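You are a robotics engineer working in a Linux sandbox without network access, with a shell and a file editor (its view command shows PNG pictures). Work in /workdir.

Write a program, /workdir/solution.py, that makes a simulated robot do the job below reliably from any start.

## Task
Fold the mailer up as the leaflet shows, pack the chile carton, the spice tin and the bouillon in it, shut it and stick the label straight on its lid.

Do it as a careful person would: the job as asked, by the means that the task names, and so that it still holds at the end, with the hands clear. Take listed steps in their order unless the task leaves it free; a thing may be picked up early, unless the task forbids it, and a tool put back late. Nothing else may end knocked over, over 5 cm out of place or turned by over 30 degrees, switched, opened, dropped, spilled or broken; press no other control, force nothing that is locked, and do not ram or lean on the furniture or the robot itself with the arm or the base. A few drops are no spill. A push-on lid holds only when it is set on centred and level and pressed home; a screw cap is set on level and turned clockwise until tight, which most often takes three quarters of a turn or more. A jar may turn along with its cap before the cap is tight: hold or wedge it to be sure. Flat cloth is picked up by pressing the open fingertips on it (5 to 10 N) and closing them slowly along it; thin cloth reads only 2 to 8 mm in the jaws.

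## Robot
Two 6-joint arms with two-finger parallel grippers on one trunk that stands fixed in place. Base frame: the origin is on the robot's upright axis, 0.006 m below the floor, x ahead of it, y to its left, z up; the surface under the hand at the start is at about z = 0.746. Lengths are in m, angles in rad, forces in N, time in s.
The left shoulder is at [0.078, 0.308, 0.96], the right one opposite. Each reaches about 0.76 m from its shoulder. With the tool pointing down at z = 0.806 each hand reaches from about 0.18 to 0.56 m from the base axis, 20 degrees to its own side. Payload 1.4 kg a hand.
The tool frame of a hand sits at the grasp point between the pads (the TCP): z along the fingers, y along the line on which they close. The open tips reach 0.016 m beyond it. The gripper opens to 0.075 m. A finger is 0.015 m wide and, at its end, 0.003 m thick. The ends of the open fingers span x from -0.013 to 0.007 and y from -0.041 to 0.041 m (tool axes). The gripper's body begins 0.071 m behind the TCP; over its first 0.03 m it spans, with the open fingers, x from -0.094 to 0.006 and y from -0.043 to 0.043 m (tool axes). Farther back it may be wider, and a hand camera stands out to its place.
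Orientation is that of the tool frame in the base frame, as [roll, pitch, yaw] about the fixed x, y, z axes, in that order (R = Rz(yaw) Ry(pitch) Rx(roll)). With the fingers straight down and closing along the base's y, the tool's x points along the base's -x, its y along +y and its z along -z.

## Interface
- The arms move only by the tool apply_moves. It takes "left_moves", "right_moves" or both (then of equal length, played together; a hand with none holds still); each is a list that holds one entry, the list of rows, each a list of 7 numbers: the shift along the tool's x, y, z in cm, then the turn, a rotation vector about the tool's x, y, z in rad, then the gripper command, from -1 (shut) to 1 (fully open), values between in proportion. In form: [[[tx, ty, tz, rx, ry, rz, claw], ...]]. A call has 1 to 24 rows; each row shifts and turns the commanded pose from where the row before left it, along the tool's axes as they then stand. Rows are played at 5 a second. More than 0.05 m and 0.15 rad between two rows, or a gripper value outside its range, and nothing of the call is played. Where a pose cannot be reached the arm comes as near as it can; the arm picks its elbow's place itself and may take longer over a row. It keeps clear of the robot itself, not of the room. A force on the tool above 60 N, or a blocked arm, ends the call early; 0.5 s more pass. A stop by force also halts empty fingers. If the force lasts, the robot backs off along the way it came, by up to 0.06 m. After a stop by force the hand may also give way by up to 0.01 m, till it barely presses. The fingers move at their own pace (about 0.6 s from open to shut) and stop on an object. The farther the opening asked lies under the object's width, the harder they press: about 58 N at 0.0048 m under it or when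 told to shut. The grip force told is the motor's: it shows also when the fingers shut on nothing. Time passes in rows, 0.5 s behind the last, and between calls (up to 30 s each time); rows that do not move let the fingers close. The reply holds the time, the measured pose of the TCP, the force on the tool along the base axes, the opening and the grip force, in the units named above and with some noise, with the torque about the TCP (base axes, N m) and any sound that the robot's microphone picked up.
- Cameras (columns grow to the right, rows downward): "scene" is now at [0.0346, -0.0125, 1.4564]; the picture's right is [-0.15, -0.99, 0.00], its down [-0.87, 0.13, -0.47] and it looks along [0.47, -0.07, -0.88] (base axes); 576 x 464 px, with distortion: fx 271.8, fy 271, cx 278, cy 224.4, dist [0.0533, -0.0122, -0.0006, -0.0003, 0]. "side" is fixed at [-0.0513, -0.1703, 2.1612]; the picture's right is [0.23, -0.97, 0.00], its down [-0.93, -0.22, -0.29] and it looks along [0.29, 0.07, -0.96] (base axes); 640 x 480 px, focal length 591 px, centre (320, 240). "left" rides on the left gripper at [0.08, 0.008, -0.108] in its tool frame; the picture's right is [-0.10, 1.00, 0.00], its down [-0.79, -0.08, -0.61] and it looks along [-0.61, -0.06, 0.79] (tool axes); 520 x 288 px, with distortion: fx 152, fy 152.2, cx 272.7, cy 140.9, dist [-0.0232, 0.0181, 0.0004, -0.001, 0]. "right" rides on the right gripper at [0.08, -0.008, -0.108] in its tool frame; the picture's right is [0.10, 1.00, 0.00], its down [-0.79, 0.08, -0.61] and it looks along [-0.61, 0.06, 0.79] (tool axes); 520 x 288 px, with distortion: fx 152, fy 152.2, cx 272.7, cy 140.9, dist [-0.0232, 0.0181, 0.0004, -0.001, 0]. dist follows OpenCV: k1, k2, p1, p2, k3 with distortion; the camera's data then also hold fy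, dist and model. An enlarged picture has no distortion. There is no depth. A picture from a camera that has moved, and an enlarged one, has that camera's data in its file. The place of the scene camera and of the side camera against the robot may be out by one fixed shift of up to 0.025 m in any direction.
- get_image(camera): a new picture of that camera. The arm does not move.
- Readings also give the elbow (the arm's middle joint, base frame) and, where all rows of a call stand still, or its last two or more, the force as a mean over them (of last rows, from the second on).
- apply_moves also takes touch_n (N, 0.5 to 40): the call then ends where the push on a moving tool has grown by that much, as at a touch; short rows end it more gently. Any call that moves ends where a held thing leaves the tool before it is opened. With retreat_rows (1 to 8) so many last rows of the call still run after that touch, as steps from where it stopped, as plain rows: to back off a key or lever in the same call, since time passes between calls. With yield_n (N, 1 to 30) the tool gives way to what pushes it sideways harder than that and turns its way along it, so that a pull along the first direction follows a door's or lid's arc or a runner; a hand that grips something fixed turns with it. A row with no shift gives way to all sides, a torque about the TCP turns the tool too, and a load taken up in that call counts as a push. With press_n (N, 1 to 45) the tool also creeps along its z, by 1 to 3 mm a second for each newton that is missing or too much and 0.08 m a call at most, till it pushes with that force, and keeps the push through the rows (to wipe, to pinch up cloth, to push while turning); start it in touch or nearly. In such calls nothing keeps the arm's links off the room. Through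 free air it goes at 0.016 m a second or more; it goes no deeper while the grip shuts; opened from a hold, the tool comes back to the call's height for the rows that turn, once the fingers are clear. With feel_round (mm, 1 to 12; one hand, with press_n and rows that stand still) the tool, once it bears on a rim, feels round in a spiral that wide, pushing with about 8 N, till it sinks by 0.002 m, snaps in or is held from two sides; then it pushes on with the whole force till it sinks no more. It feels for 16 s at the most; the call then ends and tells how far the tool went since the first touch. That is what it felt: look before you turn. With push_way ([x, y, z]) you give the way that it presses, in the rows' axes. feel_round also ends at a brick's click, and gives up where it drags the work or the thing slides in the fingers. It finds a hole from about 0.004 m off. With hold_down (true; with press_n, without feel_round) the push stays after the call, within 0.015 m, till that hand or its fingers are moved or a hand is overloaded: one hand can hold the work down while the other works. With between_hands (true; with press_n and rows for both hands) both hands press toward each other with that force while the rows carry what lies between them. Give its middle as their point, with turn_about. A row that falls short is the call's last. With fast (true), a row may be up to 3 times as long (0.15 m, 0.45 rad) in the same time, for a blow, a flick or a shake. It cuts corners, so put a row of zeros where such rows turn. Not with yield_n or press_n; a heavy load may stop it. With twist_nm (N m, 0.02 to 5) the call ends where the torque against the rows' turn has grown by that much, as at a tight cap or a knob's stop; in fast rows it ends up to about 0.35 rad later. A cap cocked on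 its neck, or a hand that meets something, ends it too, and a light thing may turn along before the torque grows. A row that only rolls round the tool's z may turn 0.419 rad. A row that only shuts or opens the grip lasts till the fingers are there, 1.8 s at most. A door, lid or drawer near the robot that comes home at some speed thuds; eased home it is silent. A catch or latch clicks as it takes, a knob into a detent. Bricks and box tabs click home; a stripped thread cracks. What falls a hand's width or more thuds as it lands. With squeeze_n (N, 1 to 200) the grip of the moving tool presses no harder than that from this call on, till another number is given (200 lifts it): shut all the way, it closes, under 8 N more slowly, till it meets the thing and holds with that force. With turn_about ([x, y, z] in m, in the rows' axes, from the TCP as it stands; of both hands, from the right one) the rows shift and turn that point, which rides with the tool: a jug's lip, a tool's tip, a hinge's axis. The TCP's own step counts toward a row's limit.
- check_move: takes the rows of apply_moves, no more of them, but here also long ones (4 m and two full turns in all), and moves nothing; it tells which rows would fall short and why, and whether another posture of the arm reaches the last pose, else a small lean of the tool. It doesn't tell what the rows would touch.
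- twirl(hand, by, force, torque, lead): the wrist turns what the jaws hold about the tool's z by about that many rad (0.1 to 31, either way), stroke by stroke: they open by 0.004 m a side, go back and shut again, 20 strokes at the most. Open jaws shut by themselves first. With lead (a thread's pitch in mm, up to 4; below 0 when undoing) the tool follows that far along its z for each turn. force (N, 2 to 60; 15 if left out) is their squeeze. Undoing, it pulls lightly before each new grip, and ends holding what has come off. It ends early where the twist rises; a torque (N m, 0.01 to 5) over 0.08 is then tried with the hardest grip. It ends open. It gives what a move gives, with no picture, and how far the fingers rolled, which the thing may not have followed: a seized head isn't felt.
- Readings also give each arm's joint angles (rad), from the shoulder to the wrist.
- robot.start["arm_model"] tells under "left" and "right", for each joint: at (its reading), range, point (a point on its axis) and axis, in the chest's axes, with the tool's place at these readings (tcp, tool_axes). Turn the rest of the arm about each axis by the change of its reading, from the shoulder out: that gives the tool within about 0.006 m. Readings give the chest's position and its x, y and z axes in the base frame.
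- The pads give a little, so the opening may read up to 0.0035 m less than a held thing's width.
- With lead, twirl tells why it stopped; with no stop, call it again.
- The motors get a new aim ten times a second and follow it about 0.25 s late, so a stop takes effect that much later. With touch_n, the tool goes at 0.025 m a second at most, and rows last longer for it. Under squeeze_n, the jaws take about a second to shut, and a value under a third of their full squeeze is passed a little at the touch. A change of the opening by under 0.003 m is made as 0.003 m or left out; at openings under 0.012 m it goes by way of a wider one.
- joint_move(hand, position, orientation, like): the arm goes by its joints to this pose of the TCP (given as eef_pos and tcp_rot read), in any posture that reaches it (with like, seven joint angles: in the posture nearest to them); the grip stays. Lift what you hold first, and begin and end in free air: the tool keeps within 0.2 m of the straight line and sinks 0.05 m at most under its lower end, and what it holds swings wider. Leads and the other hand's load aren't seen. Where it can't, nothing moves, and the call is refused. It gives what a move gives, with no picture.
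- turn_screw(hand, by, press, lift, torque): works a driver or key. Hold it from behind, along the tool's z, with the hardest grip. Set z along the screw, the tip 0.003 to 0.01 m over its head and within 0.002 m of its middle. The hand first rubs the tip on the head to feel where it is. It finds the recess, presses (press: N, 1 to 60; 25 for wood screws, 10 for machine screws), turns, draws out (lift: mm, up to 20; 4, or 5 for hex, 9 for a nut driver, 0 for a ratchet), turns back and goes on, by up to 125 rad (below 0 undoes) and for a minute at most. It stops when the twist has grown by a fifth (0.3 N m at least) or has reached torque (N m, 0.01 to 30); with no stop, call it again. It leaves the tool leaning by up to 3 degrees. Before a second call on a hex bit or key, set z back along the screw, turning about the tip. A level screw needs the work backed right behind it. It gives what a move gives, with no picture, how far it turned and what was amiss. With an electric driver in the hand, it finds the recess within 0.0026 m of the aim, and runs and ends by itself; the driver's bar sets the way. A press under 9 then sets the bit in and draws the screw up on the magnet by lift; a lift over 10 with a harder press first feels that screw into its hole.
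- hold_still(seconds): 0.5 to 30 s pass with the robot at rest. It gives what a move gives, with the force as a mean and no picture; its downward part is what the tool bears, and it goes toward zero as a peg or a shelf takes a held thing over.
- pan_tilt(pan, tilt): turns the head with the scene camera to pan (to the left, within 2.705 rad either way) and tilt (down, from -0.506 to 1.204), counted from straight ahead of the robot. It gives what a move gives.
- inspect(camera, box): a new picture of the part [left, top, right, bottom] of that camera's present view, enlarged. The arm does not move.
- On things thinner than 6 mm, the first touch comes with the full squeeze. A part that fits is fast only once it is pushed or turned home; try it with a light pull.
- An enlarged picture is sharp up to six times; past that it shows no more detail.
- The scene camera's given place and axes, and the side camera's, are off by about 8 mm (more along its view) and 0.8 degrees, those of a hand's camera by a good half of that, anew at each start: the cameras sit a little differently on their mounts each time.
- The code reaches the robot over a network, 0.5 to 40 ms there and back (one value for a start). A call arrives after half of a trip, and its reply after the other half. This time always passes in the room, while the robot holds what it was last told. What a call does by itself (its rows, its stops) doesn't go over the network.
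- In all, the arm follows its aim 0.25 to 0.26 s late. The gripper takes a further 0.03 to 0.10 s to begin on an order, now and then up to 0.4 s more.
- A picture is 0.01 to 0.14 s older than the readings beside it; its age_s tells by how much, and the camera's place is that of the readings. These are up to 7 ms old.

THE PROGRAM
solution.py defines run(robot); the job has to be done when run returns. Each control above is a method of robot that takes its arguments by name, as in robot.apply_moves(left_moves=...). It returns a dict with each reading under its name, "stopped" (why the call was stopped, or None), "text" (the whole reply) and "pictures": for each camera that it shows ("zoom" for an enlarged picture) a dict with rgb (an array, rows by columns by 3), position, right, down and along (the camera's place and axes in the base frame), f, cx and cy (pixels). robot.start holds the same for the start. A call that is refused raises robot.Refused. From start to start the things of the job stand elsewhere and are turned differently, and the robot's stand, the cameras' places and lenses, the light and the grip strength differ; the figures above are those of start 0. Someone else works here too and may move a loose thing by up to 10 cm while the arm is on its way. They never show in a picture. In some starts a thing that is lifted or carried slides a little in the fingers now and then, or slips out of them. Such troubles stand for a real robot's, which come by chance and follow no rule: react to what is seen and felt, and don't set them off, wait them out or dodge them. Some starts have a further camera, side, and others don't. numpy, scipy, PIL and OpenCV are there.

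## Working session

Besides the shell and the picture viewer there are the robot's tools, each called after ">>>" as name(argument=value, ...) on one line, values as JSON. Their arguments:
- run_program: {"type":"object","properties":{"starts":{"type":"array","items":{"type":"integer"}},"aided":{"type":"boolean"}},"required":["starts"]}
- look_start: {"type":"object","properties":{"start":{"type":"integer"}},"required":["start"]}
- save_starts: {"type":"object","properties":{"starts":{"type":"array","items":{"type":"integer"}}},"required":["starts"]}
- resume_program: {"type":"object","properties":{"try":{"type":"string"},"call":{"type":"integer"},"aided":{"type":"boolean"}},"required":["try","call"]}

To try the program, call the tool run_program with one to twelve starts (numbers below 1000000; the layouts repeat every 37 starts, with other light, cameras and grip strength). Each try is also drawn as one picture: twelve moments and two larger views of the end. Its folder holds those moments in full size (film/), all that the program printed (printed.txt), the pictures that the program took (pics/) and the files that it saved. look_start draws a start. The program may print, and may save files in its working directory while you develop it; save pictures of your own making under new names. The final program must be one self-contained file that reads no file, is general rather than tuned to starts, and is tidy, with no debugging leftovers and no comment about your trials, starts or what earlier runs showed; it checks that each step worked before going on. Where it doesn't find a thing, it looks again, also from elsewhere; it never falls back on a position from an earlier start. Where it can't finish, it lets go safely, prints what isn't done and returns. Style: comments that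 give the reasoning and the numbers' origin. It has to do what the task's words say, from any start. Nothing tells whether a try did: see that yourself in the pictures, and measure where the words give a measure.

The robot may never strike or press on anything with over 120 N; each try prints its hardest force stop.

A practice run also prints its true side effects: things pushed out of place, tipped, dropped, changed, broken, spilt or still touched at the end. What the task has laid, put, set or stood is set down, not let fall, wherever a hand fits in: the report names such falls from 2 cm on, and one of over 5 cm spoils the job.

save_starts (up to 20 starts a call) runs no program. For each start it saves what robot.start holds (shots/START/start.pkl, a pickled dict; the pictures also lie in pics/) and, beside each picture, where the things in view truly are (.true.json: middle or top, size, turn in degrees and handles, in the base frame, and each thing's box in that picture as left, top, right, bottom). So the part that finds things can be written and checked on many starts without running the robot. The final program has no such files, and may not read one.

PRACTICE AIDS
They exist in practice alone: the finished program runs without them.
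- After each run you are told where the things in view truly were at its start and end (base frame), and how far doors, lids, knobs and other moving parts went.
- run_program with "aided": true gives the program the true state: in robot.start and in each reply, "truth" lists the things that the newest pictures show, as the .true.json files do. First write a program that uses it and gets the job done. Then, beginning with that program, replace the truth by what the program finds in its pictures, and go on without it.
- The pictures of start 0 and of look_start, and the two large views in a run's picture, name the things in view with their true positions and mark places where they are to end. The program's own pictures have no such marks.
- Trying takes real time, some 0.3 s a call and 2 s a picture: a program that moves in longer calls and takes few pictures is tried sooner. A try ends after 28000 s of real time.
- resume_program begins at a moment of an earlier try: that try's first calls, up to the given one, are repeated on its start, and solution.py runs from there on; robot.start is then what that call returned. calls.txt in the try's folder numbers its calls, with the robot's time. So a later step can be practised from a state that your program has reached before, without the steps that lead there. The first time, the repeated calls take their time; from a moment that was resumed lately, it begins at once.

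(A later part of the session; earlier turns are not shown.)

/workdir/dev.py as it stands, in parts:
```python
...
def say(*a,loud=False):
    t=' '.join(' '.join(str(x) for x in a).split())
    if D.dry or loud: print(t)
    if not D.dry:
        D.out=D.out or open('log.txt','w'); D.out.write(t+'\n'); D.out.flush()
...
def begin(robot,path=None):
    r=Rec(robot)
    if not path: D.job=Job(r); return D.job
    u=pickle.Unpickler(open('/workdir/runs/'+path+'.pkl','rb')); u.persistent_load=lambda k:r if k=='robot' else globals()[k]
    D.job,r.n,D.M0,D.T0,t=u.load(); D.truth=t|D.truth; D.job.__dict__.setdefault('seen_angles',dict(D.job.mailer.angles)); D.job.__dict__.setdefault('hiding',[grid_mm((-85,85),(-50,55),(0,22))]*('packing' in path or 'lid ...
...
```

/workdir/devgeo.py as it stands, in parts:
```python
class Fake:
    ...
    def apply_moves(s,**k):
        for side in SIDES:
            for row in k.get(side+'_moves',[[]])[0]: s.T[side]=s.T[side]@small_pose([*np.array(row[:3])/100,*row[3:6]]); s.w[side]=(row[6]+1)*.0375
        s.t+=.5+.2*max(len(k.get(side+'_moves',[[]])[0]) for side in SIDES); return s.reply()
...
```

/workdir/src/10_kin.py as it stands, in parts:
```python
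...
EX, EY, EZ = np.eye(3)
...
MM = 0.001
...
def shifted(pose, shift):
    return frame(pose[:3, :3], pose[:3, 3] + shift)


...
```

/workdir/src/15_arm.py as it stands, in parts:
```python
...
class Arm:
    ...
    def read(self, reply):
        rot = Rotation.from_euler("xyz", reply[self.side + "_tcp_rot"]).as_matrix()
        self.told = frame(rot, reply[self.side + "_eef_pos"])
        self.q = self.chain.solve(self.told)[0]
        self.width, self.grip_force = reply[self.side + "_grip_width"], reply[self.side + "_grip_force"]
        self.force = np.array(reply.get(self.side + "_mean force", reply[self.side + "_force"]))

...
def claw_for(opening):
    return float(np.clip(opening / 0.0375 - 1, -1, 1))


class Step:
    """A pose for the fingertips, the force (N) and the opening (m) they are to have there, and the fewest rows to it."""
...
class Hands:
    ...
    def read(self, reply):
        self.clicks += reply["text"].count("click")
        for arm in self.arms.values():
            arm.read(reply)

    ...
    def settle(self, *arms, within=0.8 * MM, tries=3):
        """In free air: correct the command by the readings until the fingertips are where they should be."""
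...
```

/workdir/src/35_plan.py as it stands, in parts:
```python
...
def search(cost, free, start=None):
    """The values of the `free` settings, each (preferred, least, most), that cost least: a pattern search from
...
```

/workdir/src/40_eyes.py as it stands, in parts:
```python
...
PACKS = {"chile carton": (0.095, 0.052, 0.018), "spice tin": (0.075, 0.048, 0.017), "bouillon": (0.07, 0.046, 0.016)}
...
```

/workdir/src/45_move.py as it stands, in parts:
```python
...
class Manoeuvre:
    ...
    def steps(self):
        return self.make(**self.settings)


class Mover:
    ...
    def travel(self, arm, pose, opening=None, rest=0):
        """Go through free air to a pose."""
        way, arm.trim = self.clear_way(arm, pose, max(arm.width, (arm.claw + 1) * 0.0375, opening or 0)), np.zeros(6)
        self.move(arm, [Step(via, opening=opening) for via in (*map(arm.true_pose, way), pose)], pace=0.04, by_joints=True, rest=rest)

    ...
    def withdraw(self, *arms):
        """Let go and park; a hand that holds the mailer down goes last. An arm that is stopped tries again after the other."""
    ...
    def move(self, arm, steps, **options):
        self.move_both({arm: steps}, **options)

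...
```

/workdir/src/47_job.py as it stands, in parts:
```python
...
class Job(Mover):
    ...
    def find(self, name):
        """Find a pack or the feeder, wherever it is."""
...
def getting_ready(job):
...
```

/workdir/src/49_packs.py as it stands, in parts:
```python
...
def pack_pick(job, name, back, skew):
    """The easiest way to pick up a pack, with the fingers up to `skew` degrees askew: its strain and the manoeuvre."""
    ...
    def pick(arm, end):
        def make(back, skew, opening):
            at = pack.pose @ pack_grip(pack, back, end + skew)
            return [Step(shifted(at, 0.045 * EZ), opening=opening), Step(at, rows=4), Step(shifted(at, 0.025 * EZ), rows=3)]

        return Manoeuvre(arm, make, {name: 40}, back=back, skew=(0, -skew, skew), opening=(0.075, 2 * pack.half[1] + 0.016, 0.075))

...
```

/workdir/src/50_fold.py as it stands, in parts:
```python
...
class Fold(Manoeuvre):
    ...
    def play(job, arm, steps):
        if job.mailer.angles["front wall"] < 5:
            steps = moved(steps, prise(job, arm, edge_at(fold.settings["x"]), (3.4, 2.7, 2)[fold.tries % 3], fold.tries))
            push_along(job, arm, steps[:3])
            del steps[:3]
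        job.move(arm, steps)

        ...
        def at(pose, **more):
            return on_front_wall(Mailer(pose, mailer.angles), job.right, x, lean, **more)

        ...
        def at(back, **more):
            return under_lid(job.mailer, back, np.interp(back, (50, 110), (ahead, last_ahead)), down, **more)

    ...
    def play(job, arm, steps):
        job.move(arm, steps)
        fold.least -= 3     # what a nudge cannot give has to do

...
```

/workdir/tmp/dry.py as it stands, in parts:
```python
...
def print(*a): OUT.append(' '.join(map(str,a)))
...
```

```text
truly, at the start (base frame, m): mailer middle [0.479, -0.002, 0.749], turned 151.0 degrees; chile carton middle [0.345, 0.25, 0.757], turned -41.0 degrees; mailer inside top [0.477, -0.005, 0.751], turned 151.0 degrees; spice tin middle [0.669, 0.293, 0.756], turned 4.0 degrees; bouillon middle [0.217, -0.362, 0.756], turned 109.0 degrees; label middle [0.385, -0.408, 0.823], turned -105.0 degrees; mailer right inner wall middle [0.301, 0.098, 0.749], turned to 0.0 degrees (shut 90.0, open 0.0); mailer right wall top middle [0.331, 0.081, 0.749], turned to 0.0 degrees (shut 90.0, open 0.0); mailer lid middle [0.384, -0.172, 0.749], turned to 0.0 degrees (shut 90.0, open 0.0); mailer tuck flap middle [0.339, -0.253, 0.749], turned to -0.0 degrees (shut 90.0, open 0.0); mailer right outer wall middle [0.361, 0.064, 0.749], turned to 0.0 degrees (shut 90.0, open 0.0); mailer right lid wing middle [0.282, -0.116, 0.749], turned to 0.0 degrees (shut 90.0, open 0.0); mailer right front ear middle [0.413, 0.146, 0.749], turned to -0.0 degrees (shut 90.0, open 0.0); mailer back wall middle [0.431, -0.088, 0.749], turned to -0.0 degrees (shut 90.0, open 0.0); mailer right back ear middle [0.319, -0.023,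 0.749], turned to 0.0 degrees (shut 90.0, open 0.0); mailer left lid wing middle [0.484, -0.229, 0.749], turned to 0.0 degrees (shut 90.0, open 0.0)
truly, at the end (base frame, m): mailer middle [0.365, 0.043, 0.749], turned -94.0 degrees; chile carton middle [0.376, 0.104, 0.76], turned -5.0 degrees; mailer inside top [0.369, 0.043, 0.751], turned -94.0 degrees; spice tin middle [0.373, 0.043, 0.759], turned -8.0 degrees; bouillon middle [0.364, -0.018, 0.759], turned 176.0 degrees; label middle [0.367, 0.021, 0.812], turned -94.0 degrees; label feeder middle [0.417, -0.417, 0.785], turned -105.0 degrees; mailer left wall top middle [0.372, 0.143, 0.813], turned to 80.2 degrees (shut 90.0, open 0.0); mailer left front ear middle [0.335, 0.145, 0.78], turned to 89.6 degrees (shut 90.0, open 0.0); mailer left outer wall middle [0.372, 0.146, 0.781], turned to 89.6 degrees (shut 90.0, open 0.0); mailer left inner wall middle [0.372, 0.139, 0.783], turned to 99.1 degrees (shut 90.0, open 0.0); mailer left lid wing middle [0.371, 0.135, 0.787], turned to 89.9 degrees (shut 90.0, open 0.0); mailer left back ear middle [0.408, 0.14, 0.779], turned to 89.6 degrees (shut 90.0, open 0.0); mailer right wall top middle [0.358, -0.057, 0.813], turned to 80.0 degrees (shut 90.0, open 0.0); mailer lid middle [0.365, 0.043, 0.81], turned to 90.9 degrees (shut 90.0, open 0.0); mailer right outer wall middle [0.358, -0.06, 0.781], turned to 89.6 degrees (shut 90.0, open 0.0)
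truly, parts that move: mailer right inner wall turns from 90 (shut) to 0 (open) degrees: 0 at the start, 0 to 112.4 on the way, 99.3 at the end; mailer right wall top turns from 90 (shut) to 0 (open) degrees: 0 at the start, 0 to 97.6 on the way, 80 at the end; mailer lid turns from 90 (shut) to 0 (open) degrees: 0 at the start, -7.6 to 91 on the way, 90.9 at the end; mailer tuck flap turns from 90 (shut) to 0 (open) degrees: -0 at the start, -0 to 119.7 on the way, 88.7 at the end; mailer right outer wall turns from 90 (shut) to 0 (open) degrees: 0 at the start, -0.1 to 90.4 on the way, 89.6 at the end; mailer right lid wing turns from 90 (shut) to 0 (open) degrees: 0 at the start, 0 to 152.9 on the way, 90.4 at the end; mailer right front ear turns from 90 (shut) to 0 (open) degrees: -0 at the start, -23.4 to 158.1 on the way, 89.6 at the end; mailer back wall turns from 90 (shut) to 0 (open) degrees: -0 at the start, -0 to 142.2 on the way, 91.1 at the end

start 48: the program ran to its end; ended at 1386 s after 668 calls; force stops 0; side effects: none; picture: runs/089_start48/film.png
truly, at the start (base frame, m): mailer middle [0.34, -0.048, 0.747], turned -64.0 degrees; chile carton middle [0.499, 0.279, 0.754], turned -67.0 degrees; mailer inside top [0.344, -0.046, 0.748], turned -64.0 degrees; spice tin middle [0.27, 0.281, 0.754], turned -158.0 degrees; bouillon middle [0.55, -0.428, 0.753], turned -12.0 degrees; label middle [0.738, -0.384, 0.82], turned -74.0 degrees; mailer left outer wall middle [0.28, 0.073, 0.747], turned to 0.0 degrees (shut 90.0, open 0.0); mailer left wall top middle [0.265, 0.104, 0.747], turned to 0.0 degrees (shut 90.0, open 0.0); mailer left front ear middle [0.196, 0.025, 0.747], turned to -0.0 degrees (shut 90.0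, open 0.0); mailer left inner wall middle [0.25, 0.135, 0.747], turned to 0.0 degrees (shut 90.0, open 0.0); mailer left back ear middle [0.369, 0.111, 0.747], turned to 0.0 degrees (shut 90.0, open 0.0); mailer front wall middle [0.253, -0.091, 0.747], turned to 0.0 degrees (shut 90.0, open 0.0); mailer back wall middle [0.428, -0.004, 0.747], turned to -0.0 degrees (shut 90.0, open 0.0); mailer left lid wing middle [0.465, 0.143, 0.747], turned to 0.0 degrees (shut 90.0, open 0.0); mailer lid middle [0.514, 0.038, 0.747], turned to -0.0 degrees (shut 90.0, open 0.0); mailer right outer wall middle [0.4, -0.169, 0.747], turned to 0.0 degrees (shut 90.0, open 0.0)
truly, at the end (base frame, m): mailer middle [0.39, -0.012, 0.747], turned -89.0 degrees; chile carton middle [0.396, 0.049, 0.757], turned 2.0 degrees; mailer inside top [0.394, -0.012, 0.748], turned -89.0 degrees; spice tin middle [0.394, -0.013, 0.757], turned -179.0 degrees; bouillon middle [0.403, -0.072, 0.756], turned 1.0 degrees; label middle [0.398, -0.034, 0.81], turned -89.0 degrees; mailer right wall top middle [0.392, -0.112, 0.811], turned to 80.5 degrees (shut 90.0, open 0.0); mailer right front ear middle [0.356, -0.113, 0.777], turned to 89.6 degrees (shut 90.0, open 0.0); mailer right outer wall middle [0.393, -0.115, 0.779], turned to 89.6 degrees (shut 90.0, open 0.0); mailer right inner wall middle [0.392, -0.108, 0.78], turned to 98.8 degrees (shut 90.0, open 0.0); mailer right lid wing middle [0.392, -0.104, 0.784], turned to 89.9 degrees (shut 90.0, open 0.0); mailer left wall top middle [0.388, 0.088, 0.811], turned to 80.5 degrees (shut 90.0, open 0.0); mailer right back ear middle [0.429, -0.111, 0.777], turned to 89.6 degrees (shut 90.0, open 0.0); mailer left front ear middle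 [0.351, 0.087, 0.777], turned to 89.6 degrees (shut 90.0, open 0.0); mailer left outer wall middle [0.388, 0.092, 0.779], turned to 89.6 degrees (shut 90.0, open 0.0); mailer left inner wall middle [0.388, 0.085, 0.78], turned to 98.8 degrees (shut 90.0, open 0.0)
truly, parts that move: mailer left outer wall turns from 90 (shut) to 0 (open) degrees: 0 at the start, 0 to 90.4 on the way, 89.6 at the end; mailer left wall top turns from 90 (shut) to 0 (open) degrees: 0 at the start, 0 to 99.2 on the way, 80.5 at the end; mailer left front ear turns from 90 (shut) to 0 (open) degrees: -0 at the start, -27.9 to 163.8 on the way, 89.6 at the end; mailer left inner wall turns from 90 (shut) to 0 (open) degrees: 0 at the start, 0 to 111.7 on the way, 98.8 at the end; mailer left back ear turns from 90 (shut) to 0 (open) degrees: 0 at the start, -27.3 to 157.2 on the way, 89.6 at the end; mailer front wall turns from 90 (shut) to 0 (open) degrees: 0 at the start, 0 to 146.7 on the way, 89.6 at the end; mailer back wall turns from 90 (shut) to 0 (open) degrees: -0 at the start, -0 to 114 on the way, 90.8 at the end; mailer left lid wing turns from 90 (shut) to 0 (open) degrees: 0 at the start, 0 to 154.8 on the way, 91.7 at the end

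start 49: the program ran to its end; ended at 722 s after 572 calls; force stops 0; side effects: none; picture: runs/089_start49/film.png
truly, at the start (base frame, m): mailer middle [0.439, 0.187, 0.733], turned 134.0 degrees; chile carton middle [0.329, 0.496, 0.74], turned -8.0 degrees; mailer inside top [0.436, 0.184, 0.734], turned 134.0 degrees; spice tin middle [0.44, 0.47, 0.74], turned 109.0 degrees; bouillon middle [0.371, -0.165, 0.739], turned -34.0 degrees; label middle [0.51, -0.272, 0.806], turned -93.0 degrees; mailer tuck flap middle [0.234, -0.014, 0.733], turned to -0.0 degrees (shut 90.0, open 0.0); mailer lid middle [0.3, 0.051, 0.733], turned to 0.0 degrees (shut 90.0, open 0.0); mailer left lid wing middle [0.38, -0.033, 0.733], turned to 0.0 degrees (shut 90.0, open 0.0); mailer right inner wall middle [0.296, 0.333, 0.733], turned to 0.0 degrees (shut 90.0, open 0.0); mailer right wall top middle [0.32, 0.308, 0.733], turned to 0.0 degrees (shut 90.0, open 0.0); mailer right lid wing middle [0.218, 0.132, 0.733], turned to 0.0 degrees (shut 90.0, open 0.0); mailer right outer wall middle [0.345, 0.283, 0.733], turned to 0.0 degrees (shut 90.0, open 0.0); mailer right back ear middle [0.279, 0.212, 0.733], turned to 0.0 degrees (shut 90.0, open 0.0); mailer back wall middle [0.369, 0.118, 0.733], turned to -0.0 degrees (shut 90.0, open 0.0); mailer left back ear middle [0.461, 0.026, 0.733], turned to 0.0 degrees (shut 90.0, open 0.0)
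truly, at the end (base frame, m): mailer middle [0.383, 0.144, 0.733], turned -80.0 degrees; chile carton middle [0.248, 0.509, 0.74], turned 77.0 degrees; mailer inside top [0.387, 0.145, 0.734], turned -80.0 degrees; spice tin middle [0.404, 0.61, 0.74], turned -168.0 degrees; bouillon middle [0.371, -0.165, 0.739], turned -34.0 degrees; label middle [0.51, -0.272, 0.806], turned -93.0 degrees; mailer left inner wall middle [0.347, 0.345, 0.734], turned to 0.6 degrees (shut 90.0, open 0.0); mailer left wall top middle [0.353, 0.312, 0.733], turned to 0.5 degrees (shut 90.0, open 0.0); mailer left front ear middle [0.265, 0.255, 0.733], turned to 0.4 degrees (shut 90.0, open 0.0); mailer left outer wall middle [0.359, 0.277, 0.733], turned to 0.0 degrees (shut 90.0, open 0.0); mailer left back ear middle [0.455, 0.289, 0.733], turned to 0.8 degrees (shut 90.0, open 0.0); label feeder middle [0.543, -0.274, 0.769], turned -93.0 degrees; mailer front wall middle [0.286, 0.127, 0.733], turned to 0.9 degrees (shut 90.0, open 0.0); mailer back wall middle [0.479, 0.161, 0.733], turned to 0.0 degrees (shut 90.0, open 0.0); mailer left lid wing middle [0.556, 0.292, 0.733], turned to 0.5 degrees (shut 90.0, open 0.0); mailer right inner wall middle [0.418, -0.057, 0.733], turned to 0.1 degrees (shut 90.0, open 0.0)
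truly, parts that move: mailer tuck flap turns from 90 (shut) to 0 (open) degrees: -0 at the start, -0 to -0 on the way, -0 at the end; mailer lid turns from 90 (shut) to 0 (open) degrees: 0 at the start, 0 to 1.3 on the way, -0 at the end; mailer left lid wing turns from 90 (shut) to 0 (open) degrees: 0 at the start, 0 to 0.5 on the way, 0.5 at the end; mailer right inner wall turns from 90 (shut) to 0 (open) degrees: 0 at the start, 0 to 0.8 on the way, 0.1 at the end; mailer right wall top turns from 90 (shut) to 0 (open) degrees: 0 at the start, 0 to 0.9 on the way, 0.2 at the end; mailer right lid wing turns from 90 (shut) to 0 (open) degrees: 0 at the start, 0 to 0 on the way, 0 at the end; mailer right outer wall turns from 90 (shut) to 0 (open) degrees: 0 at the start, 0 to 1.4 on the way, 0.1 at the end; mailer right back ear turns from 90 (shut) to 0 (open) degrees: 0 at the start, 0 to 2.4 on the way, 0 at the end
```

```bash
cd /workdir; W=100 N=1300 ./sm 089 | sed 's/T attempt l [0-9,]* table:[0-9]*//;s/!! [0-9]* squeeze heard: click, click;//g;s/stopped in row//g' | grep "start68\|start44\|start49\|start100"; for s in 68 44; do echo "== $s"; n=$(grep -n "crack" runs/089_start$s/log.txt | head -1 | cut -d: -f1); sed -n "$((n-7)),$((n+6))p" runs/089_start$s/log.txt | cut -c1-150; done
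```

```text
## runs/089_start100: [getting_ready 101];place 41,6,-88;[front_wall 193]; chile carton:10;[back_wall 242];place 41,1,-88;[ears 306];place 41,0,-88;[sides 409];T put_in l 0,45,45 lid:15 tuck:16;!! 496 put_in  3 (left hand): the held thing left the tool; ;T picked_up l 101,101,0;>> pack the bouillon:  3 (left hand): the held thing left the tool; .;easiest l pack_pick 41,5,0 Rbe:4 Ro:11 Rt:7 Rw:2 spice tin:6 Rfe:2 Ri:2;[packing 533];[lid_flaps 725];easiest l flap_guide -10,0 plate:17 lid:4 F:2;T tuck_in l 0,81,81 lid:42 tuck:39;>> tuck in the flap: the mailer has moved.;T insist l 0,65,65 lid:32 tuck:33;T insist l 60,60,0;T insist l 0,57,57 lid:28 tuck:28;T insist l 60,60,0;FAIL Trouble('could not shut the lid') phases:2960 shutting:2604 keep_shut:2590 insist:1442;
## runs/089_start44: [getting_ready 115];place 41,3,-88;[front_wall 210];;[back_wall 261];place 41,0,-88;[ears 314];[sides 399];T put_in l 0,47,47 lid:16 tuck:17;!! 414 put_in heard: thud  11 (left hand): the held thing left the tool; ;>> pack the chile carton:  11 (left hand): the held thing left the tool; .;easiest l pack_pick 26,-6,0 plate:10;T put_in l 8,50,50 lid:17 tuck:21;!! 437 put_in heard: crack, crack;!! 498 put_in  15 (right hand): the held thing left the tool; ;>> pack the bouillon:  15 (right hand): the held thing left the tool; .;>> pack the bouillon: the fingers have missed the bouillon.;!! 539 put_in  5 (right hand): the held thing left the tool; ;>> pack the bouillon:  5 (right hand): the held thing left the tool; .;>> pack the bouillon: the fingers have missed the bouillon.;FAIL Trouble('could not pack the bouillon') phases:2960 packing:1845 insist:1442;
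## runs/089_start49: [getting_ready 102];place 39,13,-82;>> move the spice tin out of the way: the spice tin has moved.;place 40,16,-88;>> fold the front wall: the finger has slipped off.;FAIL Trouble('could not fold the front wall') phases:2960 front_wall:2406 fold_in_turn:2061 insist:1;
## runs/089_start68: [getting_ready 108];place 41,7,-88;[front_wall 203];;[back_wall 253];place 41,3,-88;[ears 342];place 41,0,-88;[sides 422];T put_in l 0,45,45 lid:15 tuck:16;easiest r pack_pick 26,6,0 plate:22;!! 499 picked_up heard: crack;>> pack the bouillon: the fingers have missed the bouillon.;FAIL Trouble('could not pack the bouillon') phases:2960 packing:1845 insist:1442;
== 68
485 insist l0,-4,128 e6,5,6 f0,0,-1 |
490 recheck spice tin None True 0.99 err -1,0,-1/0
491 recheck bouillon None True 0.95 err 2,1,1/0
easiest r pack_pick 26,6,0 plate:22
495 recheck bouillon right True 0.97 err 6,1,1/-0
496 picked_up r420,-166,25 e-2,-1,0 f0,0,1 |
498 picked_up r420,-166,5 e-1,-2,0 f0,0,1 |
!! 499 picked_up heard: crack
499 picked_up r420,-166,5 e-1,-2,-1 f0,0,2 w40.6/19 | BOU227,-369,744/-80/0
500 picked_up r420,-166,5 e-1,-2,0 f0,0,2 w38.3/6 |
501 picked_up r420,-166,5 e-1,-2,0 f0,0,2 w38.3/5 |
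502 picked_up r420,-166,30 e3,2,-3 f1,1,-3 w38.3/6 | BOU231,-373,767/-80/2
504 set_aside travel | BOU294,-328,767/100/2
505 set_aside r382,-92,4 e2,-6,0 f-2,-2,4 w38.3/4 | BOU296,-331,745/100/1
== 44
431 picked_up l-285,-65,25 e2,-5,-3 f0,0,1 |
433 picked_up l-285,-65,5 e1,-6,-3 f0,-1,5 |
434 picked_up l-285,-65,5 e1,-5,-3 f0,-1,3 w49.8/6 | CAR323,306,740/167/0
435 picked_up l-285,-65,5 e1,-5,-3 f1,-2,4 w49.8/5 |
436 picked_up l-285,-65,30 e1,2,0 f0,0,-2 w49.8/6 | CAR330,306,769/167/1
plan l pack_lowering lean=16 | lid:25 tuck:21 Lt:2 Li:2 Lw:3 (1s)
travel strain put_in l 8,50,50 lid:17 tuck:21
!! 437 put_in heard: crack, crack
438 put_in travel | CAR389,72,820/172/17
plan l pack_lowering lean=16 | lid:34 tuck:30 Lt:2 Li:2 Lw:3 (2s)
442 put_in l-54,8,47 e-1,-4,-4 f0,0,0 w47.4/6 | CAR392,76,770/171/17
446 put_in l-54,8,19 e0,2,3 f0,0,1 w46.8/5 | MAI387,23,733/-91/0 CAR398,75,750/171/17
447 put_in l-54,8,18 e0,2,4 f0,0,2 w47.1/5 | CAR398,75,750/171/16
448 put_in l-54,8,14 e0,2,7 f0,-1,4 w47.1/5 | CAR398,75,749/171/16
```

```bash
cd /workdir && cat > tmp/grips.py <<'E'
import glob,re,sys
for d in sorted(glob.glob('runs/08[3459]_start*')):
    last={}; out=[]; L=open(d+'/log.txt').read().split('\n'); prevw=False
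    for i,l in enumerate(L):
        w=re.search(r' w(\d\d\.\d)/(\d+)',l) if ' picked_up ' in l else None
        if w and not prevw and not 47.3<float(w[1])<49.3:
            seg=' '.join(L[i-1:i+3]); ch=[(m[0],int(m[1])) for m in re.findall(r'(CAR|BOU)[-\d,]+/(-?\d+)/',seg)]
            if ch: out.append(f"{ch[-1][0][0]}{w[1]}/{w[2]}"+(f"^{abs(ch[-1][1]-last[ch[-1][0]])}" if ch[-1][0] in last and abs(ch[-1][1]-last[ch[-1][0]])>1 else ''))
        if 'crack' in l: out.append('CRACK:'+l.split()[2])
        if re.match(r'\d+ ',l): prevw=bool(re.search(r' w\d\d\.',l))
        for m in re.findall(r'(CAR|BOU)[-\d,]+/(-?\d+)/',l): last[m[0]]=int(m[1])
    if out: print(d[5:].replace('_start','/'),*out[:9])
E
python3 tmp/grips.py | cut -c1-150
```

```text
083/0 C50.6/11^55 C50.8/11 B44.9/14^293 B44.9/11
083/11 C50.6/11 B44.5/11
083/18 C50.4/10^93 C50.4/10 B45.1/10
083/22 B45.5/12^180 B45.5/10^73 C51.1/12 B45.1/12
083/23 C51.4/12^21 C51.4/14
083/28 C51.0/13^20
083/3 C50.2/10 B44.6/15^232 B44.6/11
083/5 C51.2/9^30 C51.2/13 B50.0/10^126 B45.2/11
083/7 C53.3/12 B45.2/15
083/8 C51.2/14^9 C51.2/15 B45.4/16^50 B45.6/11
083/9 C51.4/14^65 C51.4/13 B45.6/10
084/12 C51.2/11^84 C51.2/12 B45.4/13
084/19 C50.8/10^36 B44.6/11^56 B44.6/10
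084/2 C51.1/11^65
084/20 B44.9/12^25 C50.5/9 B44.9/11
084/24 CRACK:picked_up C46.6/11 B44.5/9
084/25 C51.0/12^37
084/26 C51.0/14^344 C51.0/14 B46.2/14
084/27 C50.7/10^35 C50.7/10 B45.6/12
084/28 C51.0/12^19
084/33 C51.0/13 B45.1/14^38 B45.4/11
084/35 CRACK:picked_up C44.9/9 B44.7/10^51 B44.9/10
084/9 C51.4/14^65 C51.4/13 B45.4/14
085/2 C50.7/10^64 C51.1/7 B47.0/7^145 B45.5/7
085/24 C50.8/5^63 C50.8/5 B44.9/6
085/25 C51.2/6^2
085/26 C51.4/6^340 C51.4/9 B45.8/5 B45.8/5 B45.8/6 B45.6/10^36 B45.6/8
085/28 C51.4/8^19 C51.4/8 B46.6/6
085/29 C51.0/6 B45.2/7 B45.0/10
085/30 C50.9/6^247 C50.0/9 B44.8/11
085/32 C51.7/7^91 C51.7/4 B46.7/7^3
085/33 C51.4/8 B45.4/11^38 B45.4/10
085/35 B45.1/6^51 CRACK:picked_up B40.9/7
085/36 C52.0/7 B45.8/9
085/4 C50.7/6^263 C50.7/6 CRACK:picked_up B43.0/7^45 B37.0/6^2 B36.4/4 B36.2/10 B35.2/6
089/100 C51.5/2 C51.2/2 B44.6/6
089/25 C51.7/3 C51.4/6 B45.6/4
089/40 C51.5/6 C51.7/4 B47.0/6^3 B45.7/4
089/42 C51.7/4 C51.7/5 B46.9/5^7 B45.6/5
089/44 C51.6/2 C51.3/3 C49.8/6 CRACK:put_in B45.6/4 B45.6/4
089/45 C51.2/2 C51.5/3 B45.6/2 B45.3/4
089/46 C51.8/3 C51.5/5 B45.7/5 B45.4/5
089/47 C51.7/3 C51.6/4 B45.6/6^8 B45.4/5
089/48 C51.5/2 B44.3/5
089/49 C51.7/5
089/68 CRACK:picked_up B40.6/19^10 B35.0/6 B36.0/5^2 B35.6/4 B33.7/6^5
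089/70 C51.5/4
```

```bash
cd /workdir && cat > solution.py <<'E'
def run(robot):
    def go(w, rows=1, dz=0.0, **k):
        c = -1 if w is None else w / 37.5 - 1
        r = robot.apply_moves(right_moves=[[[0, 0, dz, 0, 0, 0, c]] * rows], **k)
        return r
    f = lambda r: f"{r['right_grip_width']*1000:.1f}"
    go(70, 3); s = 0.1; out = []
    for i in range(10):
        s = -s; r = go(None, 1, s, squeeze_n=1); out.append(f"{r['time']:.1f}:{f(r)}/{r['right_grip_force']:.1f}")
    print('A', *out)
    go(60, 8, squeeze_n=200)
    print('B', *[f"{w}>{f(go(w, 3))}" for w in (59, 58, 57, 56, 55, 54, 52, 50, 47.5, 44.4, 41.2)])
    for sq in (1, 2):
        out = []
        for w in (52, 51.5, 51, 50.5, 50, 49.5, 49):
            go(60, 4, squeeze_n=200); out.append(f"{w}>{f(go(w, 8, squeeze_n=sq))}")
        print('C', sq, *out)
    out = []
    for w0 in (54.1, 55, 56, 57, 57.2, 58, 59):
        go(70, 3, squeeze_n=200); go(w0, 4); out.append(f"{w0}>{f(go(51, 8, squeeze_n=1))}")
    print('D', *out)
E
```

```text
(no output)
```

>>> run_program(starts=[35], aided=true)

```text
start 35: the program ran to its end; ended at 121 s after 72 calls; force stops 0; side effects: none; picture: runs/090_start35/film.png
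truly, at the start (base frame, m): mailer middle [0.319, -0.077, 0.732], turned -129.0 degrees; chile carton middle [0.525, 0.228, 0.74], turned -115.0 degrees; mailer inside top [0.322, -0.079, 0.734], turned -129.0 degrees; spice tin middle [0.315, 0.189, 0.739], turned 25.0 degrees; bouillon middle [0.526, -0.418, 0.739], turned 47.0 degrees; label middle [0.338, -0.52, 0.806], turned -81.0 degrees; label feeder middle [0.371, -0.515, 0.768], turned -81.0 degrees; mailer front wall middle [0.243, -0.015, 0.732], turned to 0.0 degrees (shut 90.0, open 0.0); mailer left front ear middle [0.326, 0.085, 0.732], turned to -0.0 degrees (shut 90.0, open 0.0); mailer left outer wall middle [0.404, 0.028, 0.732], turned to 0.0 degrees (shut 90.0, open 0.0); mailer left wall top middle [0.426, 0.055, 0.732], turned to 0.0 degrees (shut 90.0, open 0.0); mailer left inner wall middle [0.448, 0.082, 0.732], turned to 0.0 degrees (shut 90.0, open 0.0); mailer right front ear middle [0.162, -0.117, 0.732], turned to -0.0 degrees (shut 90.0, open 0.0); mailer left back ear middle [0.476, -0.037, 0.732], turned to 0.0 degrees (shut 90.0, open 0.0); mailer back wall middle [0.395, -0.139, 0.732], turned to -0.0 degrees (shut 90.0, open 0.0); mailer right outer wall middle [0.234, -0.182, 0.732], turned to 0.0 degrees (shut 90.0, open 0.0)
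truly, at the end (base frame, m): mailer middle [0.319, -0.077, 0.732], turned -129.0 degrees; chile carton middle [0.525, 0.228, 0.74], turned -115.0 degrees; mailer inside top [0.322, -0.079, 0.734], turned -129.0 degrees; spice tin middle [0.315, 0.189, 0.739], turned 25.0 degrees; bouillon middle [0.526, -0.418, 0.739], turned 47.0 degrees; label middle [0.338, -0.52, 0.806], turned -81.0 degrees; label feeder middle [0.371, -0.515, 0.768], turned -81.0 degrees; mailer front wall middle [0.243, -0.015, 0.732], turned to 0.0 degrees (shut 90.0, open 0.0); mailer left front ear middle [0.326, 0.085, 0.732], turned to -0.0 degrees (shut 90.0, open 0.0); mailer left outer wall middle [0.404, 0.028, 0.732], turned to 0.0 degrees (shut 90.0, open 0.0); mailer left wall top middle [0.426, 0.055, 0.732], turned to 0.0 degrees (shut 90.0, open 0.0); mailer left inner wall middle [0.448, 0.082, 0.732], turned to 0.0 degrees (shut 90.0, open 0.0); mailer right front ear middle [0.162, -0.117, 0.732], turned to -0.0 degrees (shut 90.0, open 0.0); mailer left back ear middle [0.476, -0.037, 0.732], turned to 0.0 degrees (shut 90.0, open 0.0); mailer back wall middle [0.395, -0.139, 0.732], turned to -0.0 degrees (shut 90.0, open 0.0); mailer right outer wall middle [0.234, -0.182, 0.732], turned to 0.0 degrees (shut 90.0, open 0.0)
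truly, parts that move: mailer front wall turns from 90 (shut) to 0 (open) degrees: 0 at the start, 0 to 0 on the way, 0 at the end; mailer left front ear turns from 90 (shut) to 0 (open) degrees: -0 at the start, -0 to -0 on the way, -0 at the end; mailer left outer wall turns from 90 (shut) to 0 (open) degrees: 0 at the start, 0 to 0 on the way, 0 at the end; mailer left wall top turns from 90 (shut) to 0 (open) degrees: 0 at the start, 0 to 0 on the way, 0 at the end; mailer left inner wall turns from 90 (shut) to 0 (open) degrees: 0 at the start, 0 to 0 on the way, 0 at the end; mailer right front ear turns from 90 (shut) to 0 (open) degrees: -0 at the start, -0 to -0 on the way, -0 at the end; mailer left back ear turns from 90 (shut) to 0 (open) degrees: 0 at the start, 0 to 0 on the way, 0 at the end; mailer back wall turns from 90 (shut) to 0 (open) degrees: -0 at the start, -0 to -0 on the way, -0 at the end
A 2.4:52.4/0.1 3.2:42.9/0.1 3.9:31.0/0.0 4.7:18.9/0.0 5.4:6.8/0.0 6.2:0.0/30.8 6.9:0.0/30.8 7.7:0.0/30.4 8.4:0.0/30.6 9.2:0.0/30.7
B 59>60.3 58>57.2 57>57.2 56>57.2 55>54.3 54>54.3 52>51.3 50>51.3 47.5>47.3 44.4>44.2 41.2>41.4
C 1 52>50.4 51.5>50.4 51>51.5 50.5>48.4 50>48.4 49.5>47.3 49>47.3
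C 2 52>51.5 51.5>51.5 51>50.6 50.5>48.4 50>48.4 49.5>48.4 49>48.4
D 54.1>50.4 55>49.5 56>49.5 57>51.5 57.2>50.6 58>49.5 59>49.5
```

```bash
cd /workdir
cat > exp/grip2.py <<'E'
def run(robot):
    j=begin(robot); r=j.hands.robot
    def st(a): return f"{a.width*1000:.1f}/{r.last[a.side+'_grip_force']:.0f}"+('CRACK' if 'crack' in r.last['text'] else '')+('S' if r.last['stopped'] else '')
    def op(a,w,rows,**k):
        a.claw=claw_for(w*MM); j.hands.play({a:[[0.0]*6+[a.claw]]*rows},**k); return st(a)
    getting_ready(j)
    for name in ('chile carton','bouillon'):
        j.find(name); s,pick=pack_pick(j,name,(15,-30,45),1); W=PACKS[name][1]*1000
        if s>25: continue
        a=pick.arm; above,at,lifted=pick.steps()
        j.travel(a,above.pose,above.opening,rest=2); j.move(a,[Step(shifted(at.pose,0.02*EZ),rows=2)]); j.hands.settle(a,within=2*MM); j.move(a,[at])
        out=[]
        for d in (-.5,0,.5,.5,1,1,1,1.5,1.5,1.5,2,2,2,2.5,2.5,3,3):
            op(a,W+14,3); op(a,W-d+6,3,squeeze_n=200); out.append(f"{d}>"+op(a,W-d+1,8,squeeze_n=3))
            if 'CRACK' in out[-1]: break
        op(a,75,5); say(name,a.side,*out,loud=True); j.withdraw(a)
E
./mk exp/grip2.py
```

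```text
(no output)
```

>>> run_program(starts=[35,68,4], aided=true)

```text
start 35: the program ran to its end; ended at 333 s after 230 calls; force stops 0; side effects: kit chiles broken; picture: runs/091_start35/film.png
truly, at the start (base frame, m): mailer middle [0.319, -0.077, 0.732], turned -129.0 degrees; chile carton middle [0.525, 0.228, 0.74], turned -115.0 degrees; mailer inside top [0.322, -0.079, 0.734], turned -129.0 degrees; spice tin middle [0.315, 0.189, 0.739], turned 25.0 degrees; bouillon middle [0.526, -0.418, 0.739], turned 47.0 degrees; label middle [0.338, -0.52, 0.806], turned -81.0 degrees; label feeder middle [0.371, -0.515, 0.768], turned -81.0 degrees; mailer front wall middle [0.243, -0.015, 0.732], turned to 0.0 degrees (shut 90.0, open 0.0); mailer left front ear middle [0.326, 0.085, 0.732], turned to -0.0 degrees (shut 90.0, open 0.0); mailer left outer wall middle [0.404, 0.028, 0.732], turned to 0.0 degrees (shut 90.0, open 0.0); mailer left wall top middle [0.426, 0.055, 0.732], turned to 0.0 degrees (shut 90.0, open 0.0); mailer left inner wall middle [0.448, 0.082, 0.732], turned to 0.0 degrees (shut 90.0, open 0.0); mailer right front ear middle [0.162, -0.117, 0.732], turned to -0.0 degrees (shut 90.0, open 0.0); mailer left back ear middle [0.476, -0.037, 0.732], turned to 0.0 degrees (shut 90.0, open 0.0); mailer back wall middle [0.395, -0.139, 0.732], turned to -0.0 degrees (shut 90.0, open 0.0); mailer right outer wall middle [0.234, -0.182, 0.732], turned to 0.0 degrees (shut 90.0, open 0.0)
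truly, at the end (base frame, m): mailer middle [0.319, -0.077, 0.732], turned -129.0 degrees; chile carton middle [0.527, 0.227, 0.74], turned -115.0 degrees; mailer inside top [0.322, -0.079, 0.734], turned -129.0 degrees; spice tin middle [0.315, 0.189, 0.739], turned 25.0 degrees; bouillon middle [0.528, -0.419, 0.739], turned 47.0 degrees; label middle [0.338, -0.52, 0.806], turned -81.0 degrees; mailer right back ear middle [0.312, -0.239, 0.732], turned to 0.0 degrees (shut 90.0, open 0.0); mailer right lid wing middle [0.399, -0.29, 0.732], turned to 0.0 degrees (shut 90.0, open 0.0); label feeder middle [0.371, -0.515, 0.768], turned -81.0 degrees; mailer right inner wall middle [0.19, -0.235, 0.732], turned to 0.0 degrees (shut 90.0, open 0.0); mailer right wall top middle [0.212, -0.209, 0.732], turned to 0.0 degrees (shut 90.0, open 0.0); mailer right outer wall middle [0.234, -0.182, 0.732], turned to 0.0 degrees (shut 90.0, open 0.0); mailer lid middle [0.47, -0.199, 0.732], turned to 0.0 degrees (shut 90.0, open 0.0); mailer back wall middle [0.395, -0.139, 0.732], turned to -0.0 degrees (shut 90.0, open 0.0); mailer tuck flap middle [0.542, -0.258, 0.732], turned to -0.0 degrees (shut 90.0, open 0.0); mailer right front ear middle [0.162, -0.117, 0.732], turned to -0.0 degrees (shut 90.0, open 0.0)
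truly, parts that move: mailer front wall turns from 90 (shut) to 0 (open) degrees: 0 at the start, 0 to 0 on the way, 0 at the end; mailer left front ear turns from 90 (shut) to 0 (open) degrees: -0 at the start, -0 to -0 on the way, -0 at the end; mailer left outer wall turns from 90 (shut) to 0 (open) degrees: 0 at the start, 0 to 0 on the way, 0 at the end; mailer left wall top turns from 90 (shut) to 0 (open) degrees: 0 at the start, 0 to 0 on the way, 0 at the end; mailer left inner wall turns from 90 (shut) to 0 (open) degrees: 0 at the start, 0 to 0 on the way, 0 at the end; mailer right front ear turns from 90 (shut) to 0 (open) degrees: -0 at the start, -0 to -0 on the way, -0 at the end; mailer left back ear turns from 90 (shut) to 0 (open) degrees: 0 at the start, 0 to 0 on the way, 0 at the end; mailer back wall turns from 90 (shut) to 0 (open) degrees: -0 at the start, -0 to -0 on the way, -0 at the end
chile carton left -0.5>51.9/0 0>53.9/0 0.5>51.5/2 0.5>53.5/0 1>51.7/1 1>52.8/0 1>51.3/3 1.5>52.1/0 1.5>52.1/0 1.5>52.1/0 2>50.4/6 2>50.4/6 2>50.4/5 2.5>50.4/5 2.5>50.6/4 3>51.0/2 3>49.9/0
bouillon right -0.5>47.1/0 0>48.0/0 0.5>47.1/0 0.5>47.1/0 1>45.1/6 1>45.5/2 1>45.3/4 1.5>46.2/0 1.5>45.1/5 1.5>45.1/6 2>44.9/9 2>44.9/10 2>45.1/7 2.5>44.9/9 2.5>44.9/10 3>44.2/2 3>44.0/4

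start 68: the program crashed; ended at 243 s after 177 calls; force stops 0; side effects: none; picture: runs/091_start68/film.png
truly, at the start (base frame, m): mailer middle [0.431, -0.006, 0.738], turned -78.0 degrees; chile carton middle [0.421, 0.431, 0.745], turned -58.0 degrees; mailer inside top [0.435, -0.005, 0.739], turned -78.0 degrees; spice tin middle [0.374, 0.313, 0.745], turned -20.0 degrees; bouillon middle [0.228, -0.37, 0.744], turned -90.0 degrees; label middle [0.389, -0.405, 0.811], turned -94.0 degrees; mailer left front ear middle [0.31, 0.102, 0.738], turned to -0.0 degrees (shut 90.0, open 0.0); mailer left outer wall middle [0.404, 0.126, 0.738], turned to 0.0 degrees (shut 90.0, open 0.0); mailer left wall top middle [0.397, 0.161, 0.738], turned to 0.0 degrees (shut 90.0, open 0.0); mailer left inner wall middle [0.39, 0.194, 0.738], turned to 0.0 degrees (shut 90.0, open 0.0); mailer front wall middle [0.335, -0.025, 0.738], turned to 0.0 degrees (shut 90.0, open 0.0); mailer right front ear middle [0.362, -0.152, 0.738], turned to -0.0 degrees (shut 90.0, open 0.0); mailer left back ear middle [0.5, 0.141, 0.738], turned to 0.0 degrees (shut 90.0, open 0.0); mailer right outer wall middle [0.458, -0.138, 0.738], turned to 0.0 degrees (shut 90.0, open 0.0); mailer back wall middle [0.527, 0.014, 0.738], turned to -0.0 degrees (shut 90.0, open 0.0); mailer right wall top middle [0.465, -0.172, 0.738], turned to 0.0 degrees (shut 90.0, open 0.0)
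truly, at the end (base frame, m): mailer middle [0.431, -0.006, 0.738], turned -78.0 degrees; chile carton middle [0.42, 0.431, 0.745], turned -58.0 degrees; mailer inside top [0.435, -0.005, 0.739], turned -78.0 degrees; spice tin middle [0.374, 0.313, 0.745], turned -20.0 degrees; bouillon middle [0.228, -0.37, 0.744], turned -90.0 degrees; label middle [0.389, -0.405, 0.811], turned -94.0 degrees; label feeder middle [0.422, -0.408, 0.774], turned -94.0 degrees; mailer right front ear middle [0.362, -0.152, 0.738], turned to -0.0 degrees (shut 90.0, open 0.0); mailer left inner wall middle [0.39, 0.194, 0.738], turned to 0.0 degrees (shut 90.0, open 0.0); mailer left wall top middle [0.397, 0.161, 0.738], turned to 0.0 degrees (shut 90.0, open 0.0); mailer right inner wall middle [0.472, -0.206, 0.738], turned to 0.0 degrees (shut 90.0, open 0.0); mailer right wall top middle [0.465, -0.172, 0.738], turned to 0.0 degrees (shut 90.0, open 0.0); mailer left outer wall middle [0.404, 0.126, 0.738], turned to 0.0 degrees (shut 90.0, open 0.0); mailer left front ear middle [0.31, 0.102, 0.738], turned to -0.0 degrees (shut 90.0, open 0.0); mailer right outer wall middle [0.458, -0.138, 0.738], turned to 0.0 degrees (shut 90.0, open 0.0); mailer left back ear middle [0.5, 0.141, 0.738], turned to 0.0 degrees (shut 90.0, open 0.0)
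truly, parts that move: mailer left front ear turns from 90 (shut) to 0 (open) degrees: -0 at the start, -0 to -0 on the way, -0 at the end; mailer left outer wall turns from 90 (shut) to 0 (open) degrees: 0 at the start, 0 to 0 on the way, 0 at the end; mailer left wall top turns from 90 (shut) to 0 (open) degrees: 0 at the start, 0 to 0 on the way, 0 at the end; mailer left inner wall turns from 90 (shut) to 0 (open) degrees: 0 at the start, 0 to 0 on the way, 0 at the end; mailer front wall turns from 90 (shut) to 0 (open) degrees: 0 at the start, 0 to 0 on the way, 0 at the end; mailer right front ear turns from 90 (shut) to 0 (open) degrees: -0 at the start, -0 to -0 on the way, -0 at the end; mailer left back ear turns from 90 (shut) to 0 (open) degrees: 0 at the start, 0 to 0 on the way, 0 at the end; mailer right outer wall turns from 90 (shut) to 0 (open) degrees: 0 at the start, 0 to 0 on the way, 0 at the end
chile carton left -0.5>52.1/0 0>52.1/0 0.5>51.5/2 0.5>51.8/1 1>52.8/0 1>52.8/0 1>52.8/0 1.5>50.5/5 1.5>50.5/5 1.5>52.5/0 2>50.2/5 2>50.2/5 2>50.8/3 2.5>50.5/3 2.5>50.2/5 3>50.2/5 3>50.2/5
Traceback (most recent call last):
  File "solution.py", line 2986, in run
    j.travel(a,above.pose,above.opening,rest=2); j.move(a,[Step(shifted(at.pose,0.02*EZ),rows=2)]); j.hands.settle(a,within=2*MM); j.move(a,[at])
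                                                 ~~~~~~^^^^^^^^^^^^^^^^^^^^^^^^^^^^^^^^^^^^^^^^^^^
  File "solution.py", line 1259, in move
    self.move_both({arm: steps}, **options)
    ~~~~~~~~~~~~~~^^^^^^^^^^^^^^^^^^^^^^^^^
  File "solution.py", line 1256, in move_both
    raise Trouble(stopped)
<run_path>.Trouble: out of reach

start 4: the program ran to its end; ended at 334 s after 229 calls; force stops 0; side effects: kit cubes broken; picture: runs/091_start4/film.png
truly, at the start (base frame, m): mailer middle [0.448, -0.158, 0.737], turned -106.0 degrees; chile carton middle [0.517, 0.203, 0.744], turned -83.0 degrees; mailer inside top [0.452, -0.159, 0.738], turned -106.0 degrees; spice tin middle [0.409, 0.162, 0.744], turned -115.0 degrees; bouillon middle [0.311, -0.468, 0.743], turned -2.0 degrees; label middle [0.435, -0.486, 0.81], turned -89.0 degrees; mailer left front ear middle [0.391, -0.006, 0.737], turned to -0.0 degrees (shut 90.0, open 0.0); mailer front wall middle [0.354, -0.131, 0.737], turned to 0.0 degrees (shut 90.0, open 0.0); mailer right front ear middle [0.32, -0.256, 0.737], turned to -0.0 degrees (shut 90.0, open 0.0); mailer right inner wall middle [0.392, -0.354, 0.737], turned to 0.0 degrees (shut 90.0, open 0.0); mailer right wall top middle [0.402, -0.321, 0.737], turned to 0.0 degrees (shut 90.0, open 0.0); mailer right outer wall middle [0.411, -0.287, 0.737], turned to 0.0 degrees (shut 90.0, open 0.0); mailer left outer wall middle [0.485, -0.028, 0.737], turned to 0.0 degrees (shut 90.0, open 0.0); mailer left wall top middle [0.495, 0.006, 0.737], turned to 0.0 degrees (shut 90.0, open 0.0); mailer left inner wall middle [0.504, 0.039, 0.737], turned to 0.0 degrees (shut 90.0, open 0.0); label feeder middle [0.468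, -0.485, 0.773], turned -89.0 degrees
truly, at the end (base frame, m): mailer middle [0.448, -0.158, 0.737], turned -106.0 degrees; chile carton middle [0.517, 0.203, 0.744], turned -82.0 degrees; mailer inside top [0.452, -0.159, 0.738], turned -106.0 degrees; spice tin middle [0.409, 0.162, 0.744], turned -115.0 degrees; bouillon middle [0.311, -0.467, 0.743], turned -2.0 degrees; label middle [0.435, -0.486, 0.81], turned -89.0 degrees; mailer right inner wall middle [0.392, -0.354, 0.737], turned to 0.0 degrees (shut 90.0, open 0.0); mailer right front ear middle [0.32, -0.256, 0.737], turned to -0.0 degrees (shut 90.0, open 0.0); mailer right wall top middle [0.402, -0.321, 0.737], turned to 0.0 degrees (shut 90.0, open 0.0); mailer right outer wall middle [0.411, -0.287, 0.737], turned to 0.0 degrees (shut 90.0, open 0.0); label feeder middle [0.468, -0.485, 0.773], turned -89.0 degrees; mailer right back ear middle [0.506, -0.309, 0.737], turned to 0.0 degrees (shut 90.0, open 0.0); mailer front wall middle [0.354, -0.131, 0.737], turned to 0.0 degrees (shut 90.0, open 0.0); mailer back wall middle [0.543, -0.184, 0.737], turned to -0.0 degrees (shut 90.0, open 0.0); mailer right lid wing middle [0.605, -0.322, 0.737], turned to 0.0 degrees (shut 90.0, open 0.0); mailer left front ear middle [0.391, -0.006, 0.737], turned to -0.0 degrees (shut 90.0, open 0.0)
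truly, parts that move: mailer left front ear turns from 90 (shut) to 0 (open) degrees: -0 at the start, -0 to -0 on the way, -0 at the end; mailer front wall turns from 90 (shut) to 0 (open) degrees: 0 at the start, 0 to 0 on the way, 0 at the end; mailer right front ear turns from 90 (shut) to 0 (open) degrees: -0 at the start, -0 to -0 on the way, -0 at the end; mailer right inner wall turns from 90 (shut) to 0 (open) degrees: 0 at the start, 0 to 0 on the way, 0 at the end; mailer right wall top turns from 90 (shut) to 0 (open) degrees: 0 at the start, 0 to 0 on the way, 0 at the end; mailer right outer wall turns from 90 (shut) to 0 (open) degrees: 0 at the start, 0 to 0 on the way, 0 at the end; mailer left outer wall turns from 90 (shut) to 0 (open) degrees: 0 at the start, 0 to 0 on the way, 0 at the end; mailer left wall top turns from 90 (shut) to 0 (open) degrees: 0 at the start, 0 to 0 on the way, 0 at the end
chile carton left -0.5>52.6/0 0>51.7/1 0.5>51.2/3 0.5>51.4/2 1>51.0/4 1>52.9/0 1>52.9/0 1.5>50.8/6 1.5>51.3/3 1.5>52.4/0 2>51.0/4 2>50.4/7 2>50.5/7 2.5>50.1/8 2.5>50.3/6 3>50.3/6 3>49.9/8
bouillon right -0.5>46.0/0 0>45.4/3 0.5>45.7/2 0.5>45.9/0 1>45.4/3 1>45.7/2 1>45.3/4 1.5>45.1/5 1.5>44.5/8 1.5>45.1/4 2>45.0/5 2>44.9/5 2>44.4/9 2.5>44.5/7 2.5>44.7/6 3>44.2/9 3>44.2/0CRACK
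```

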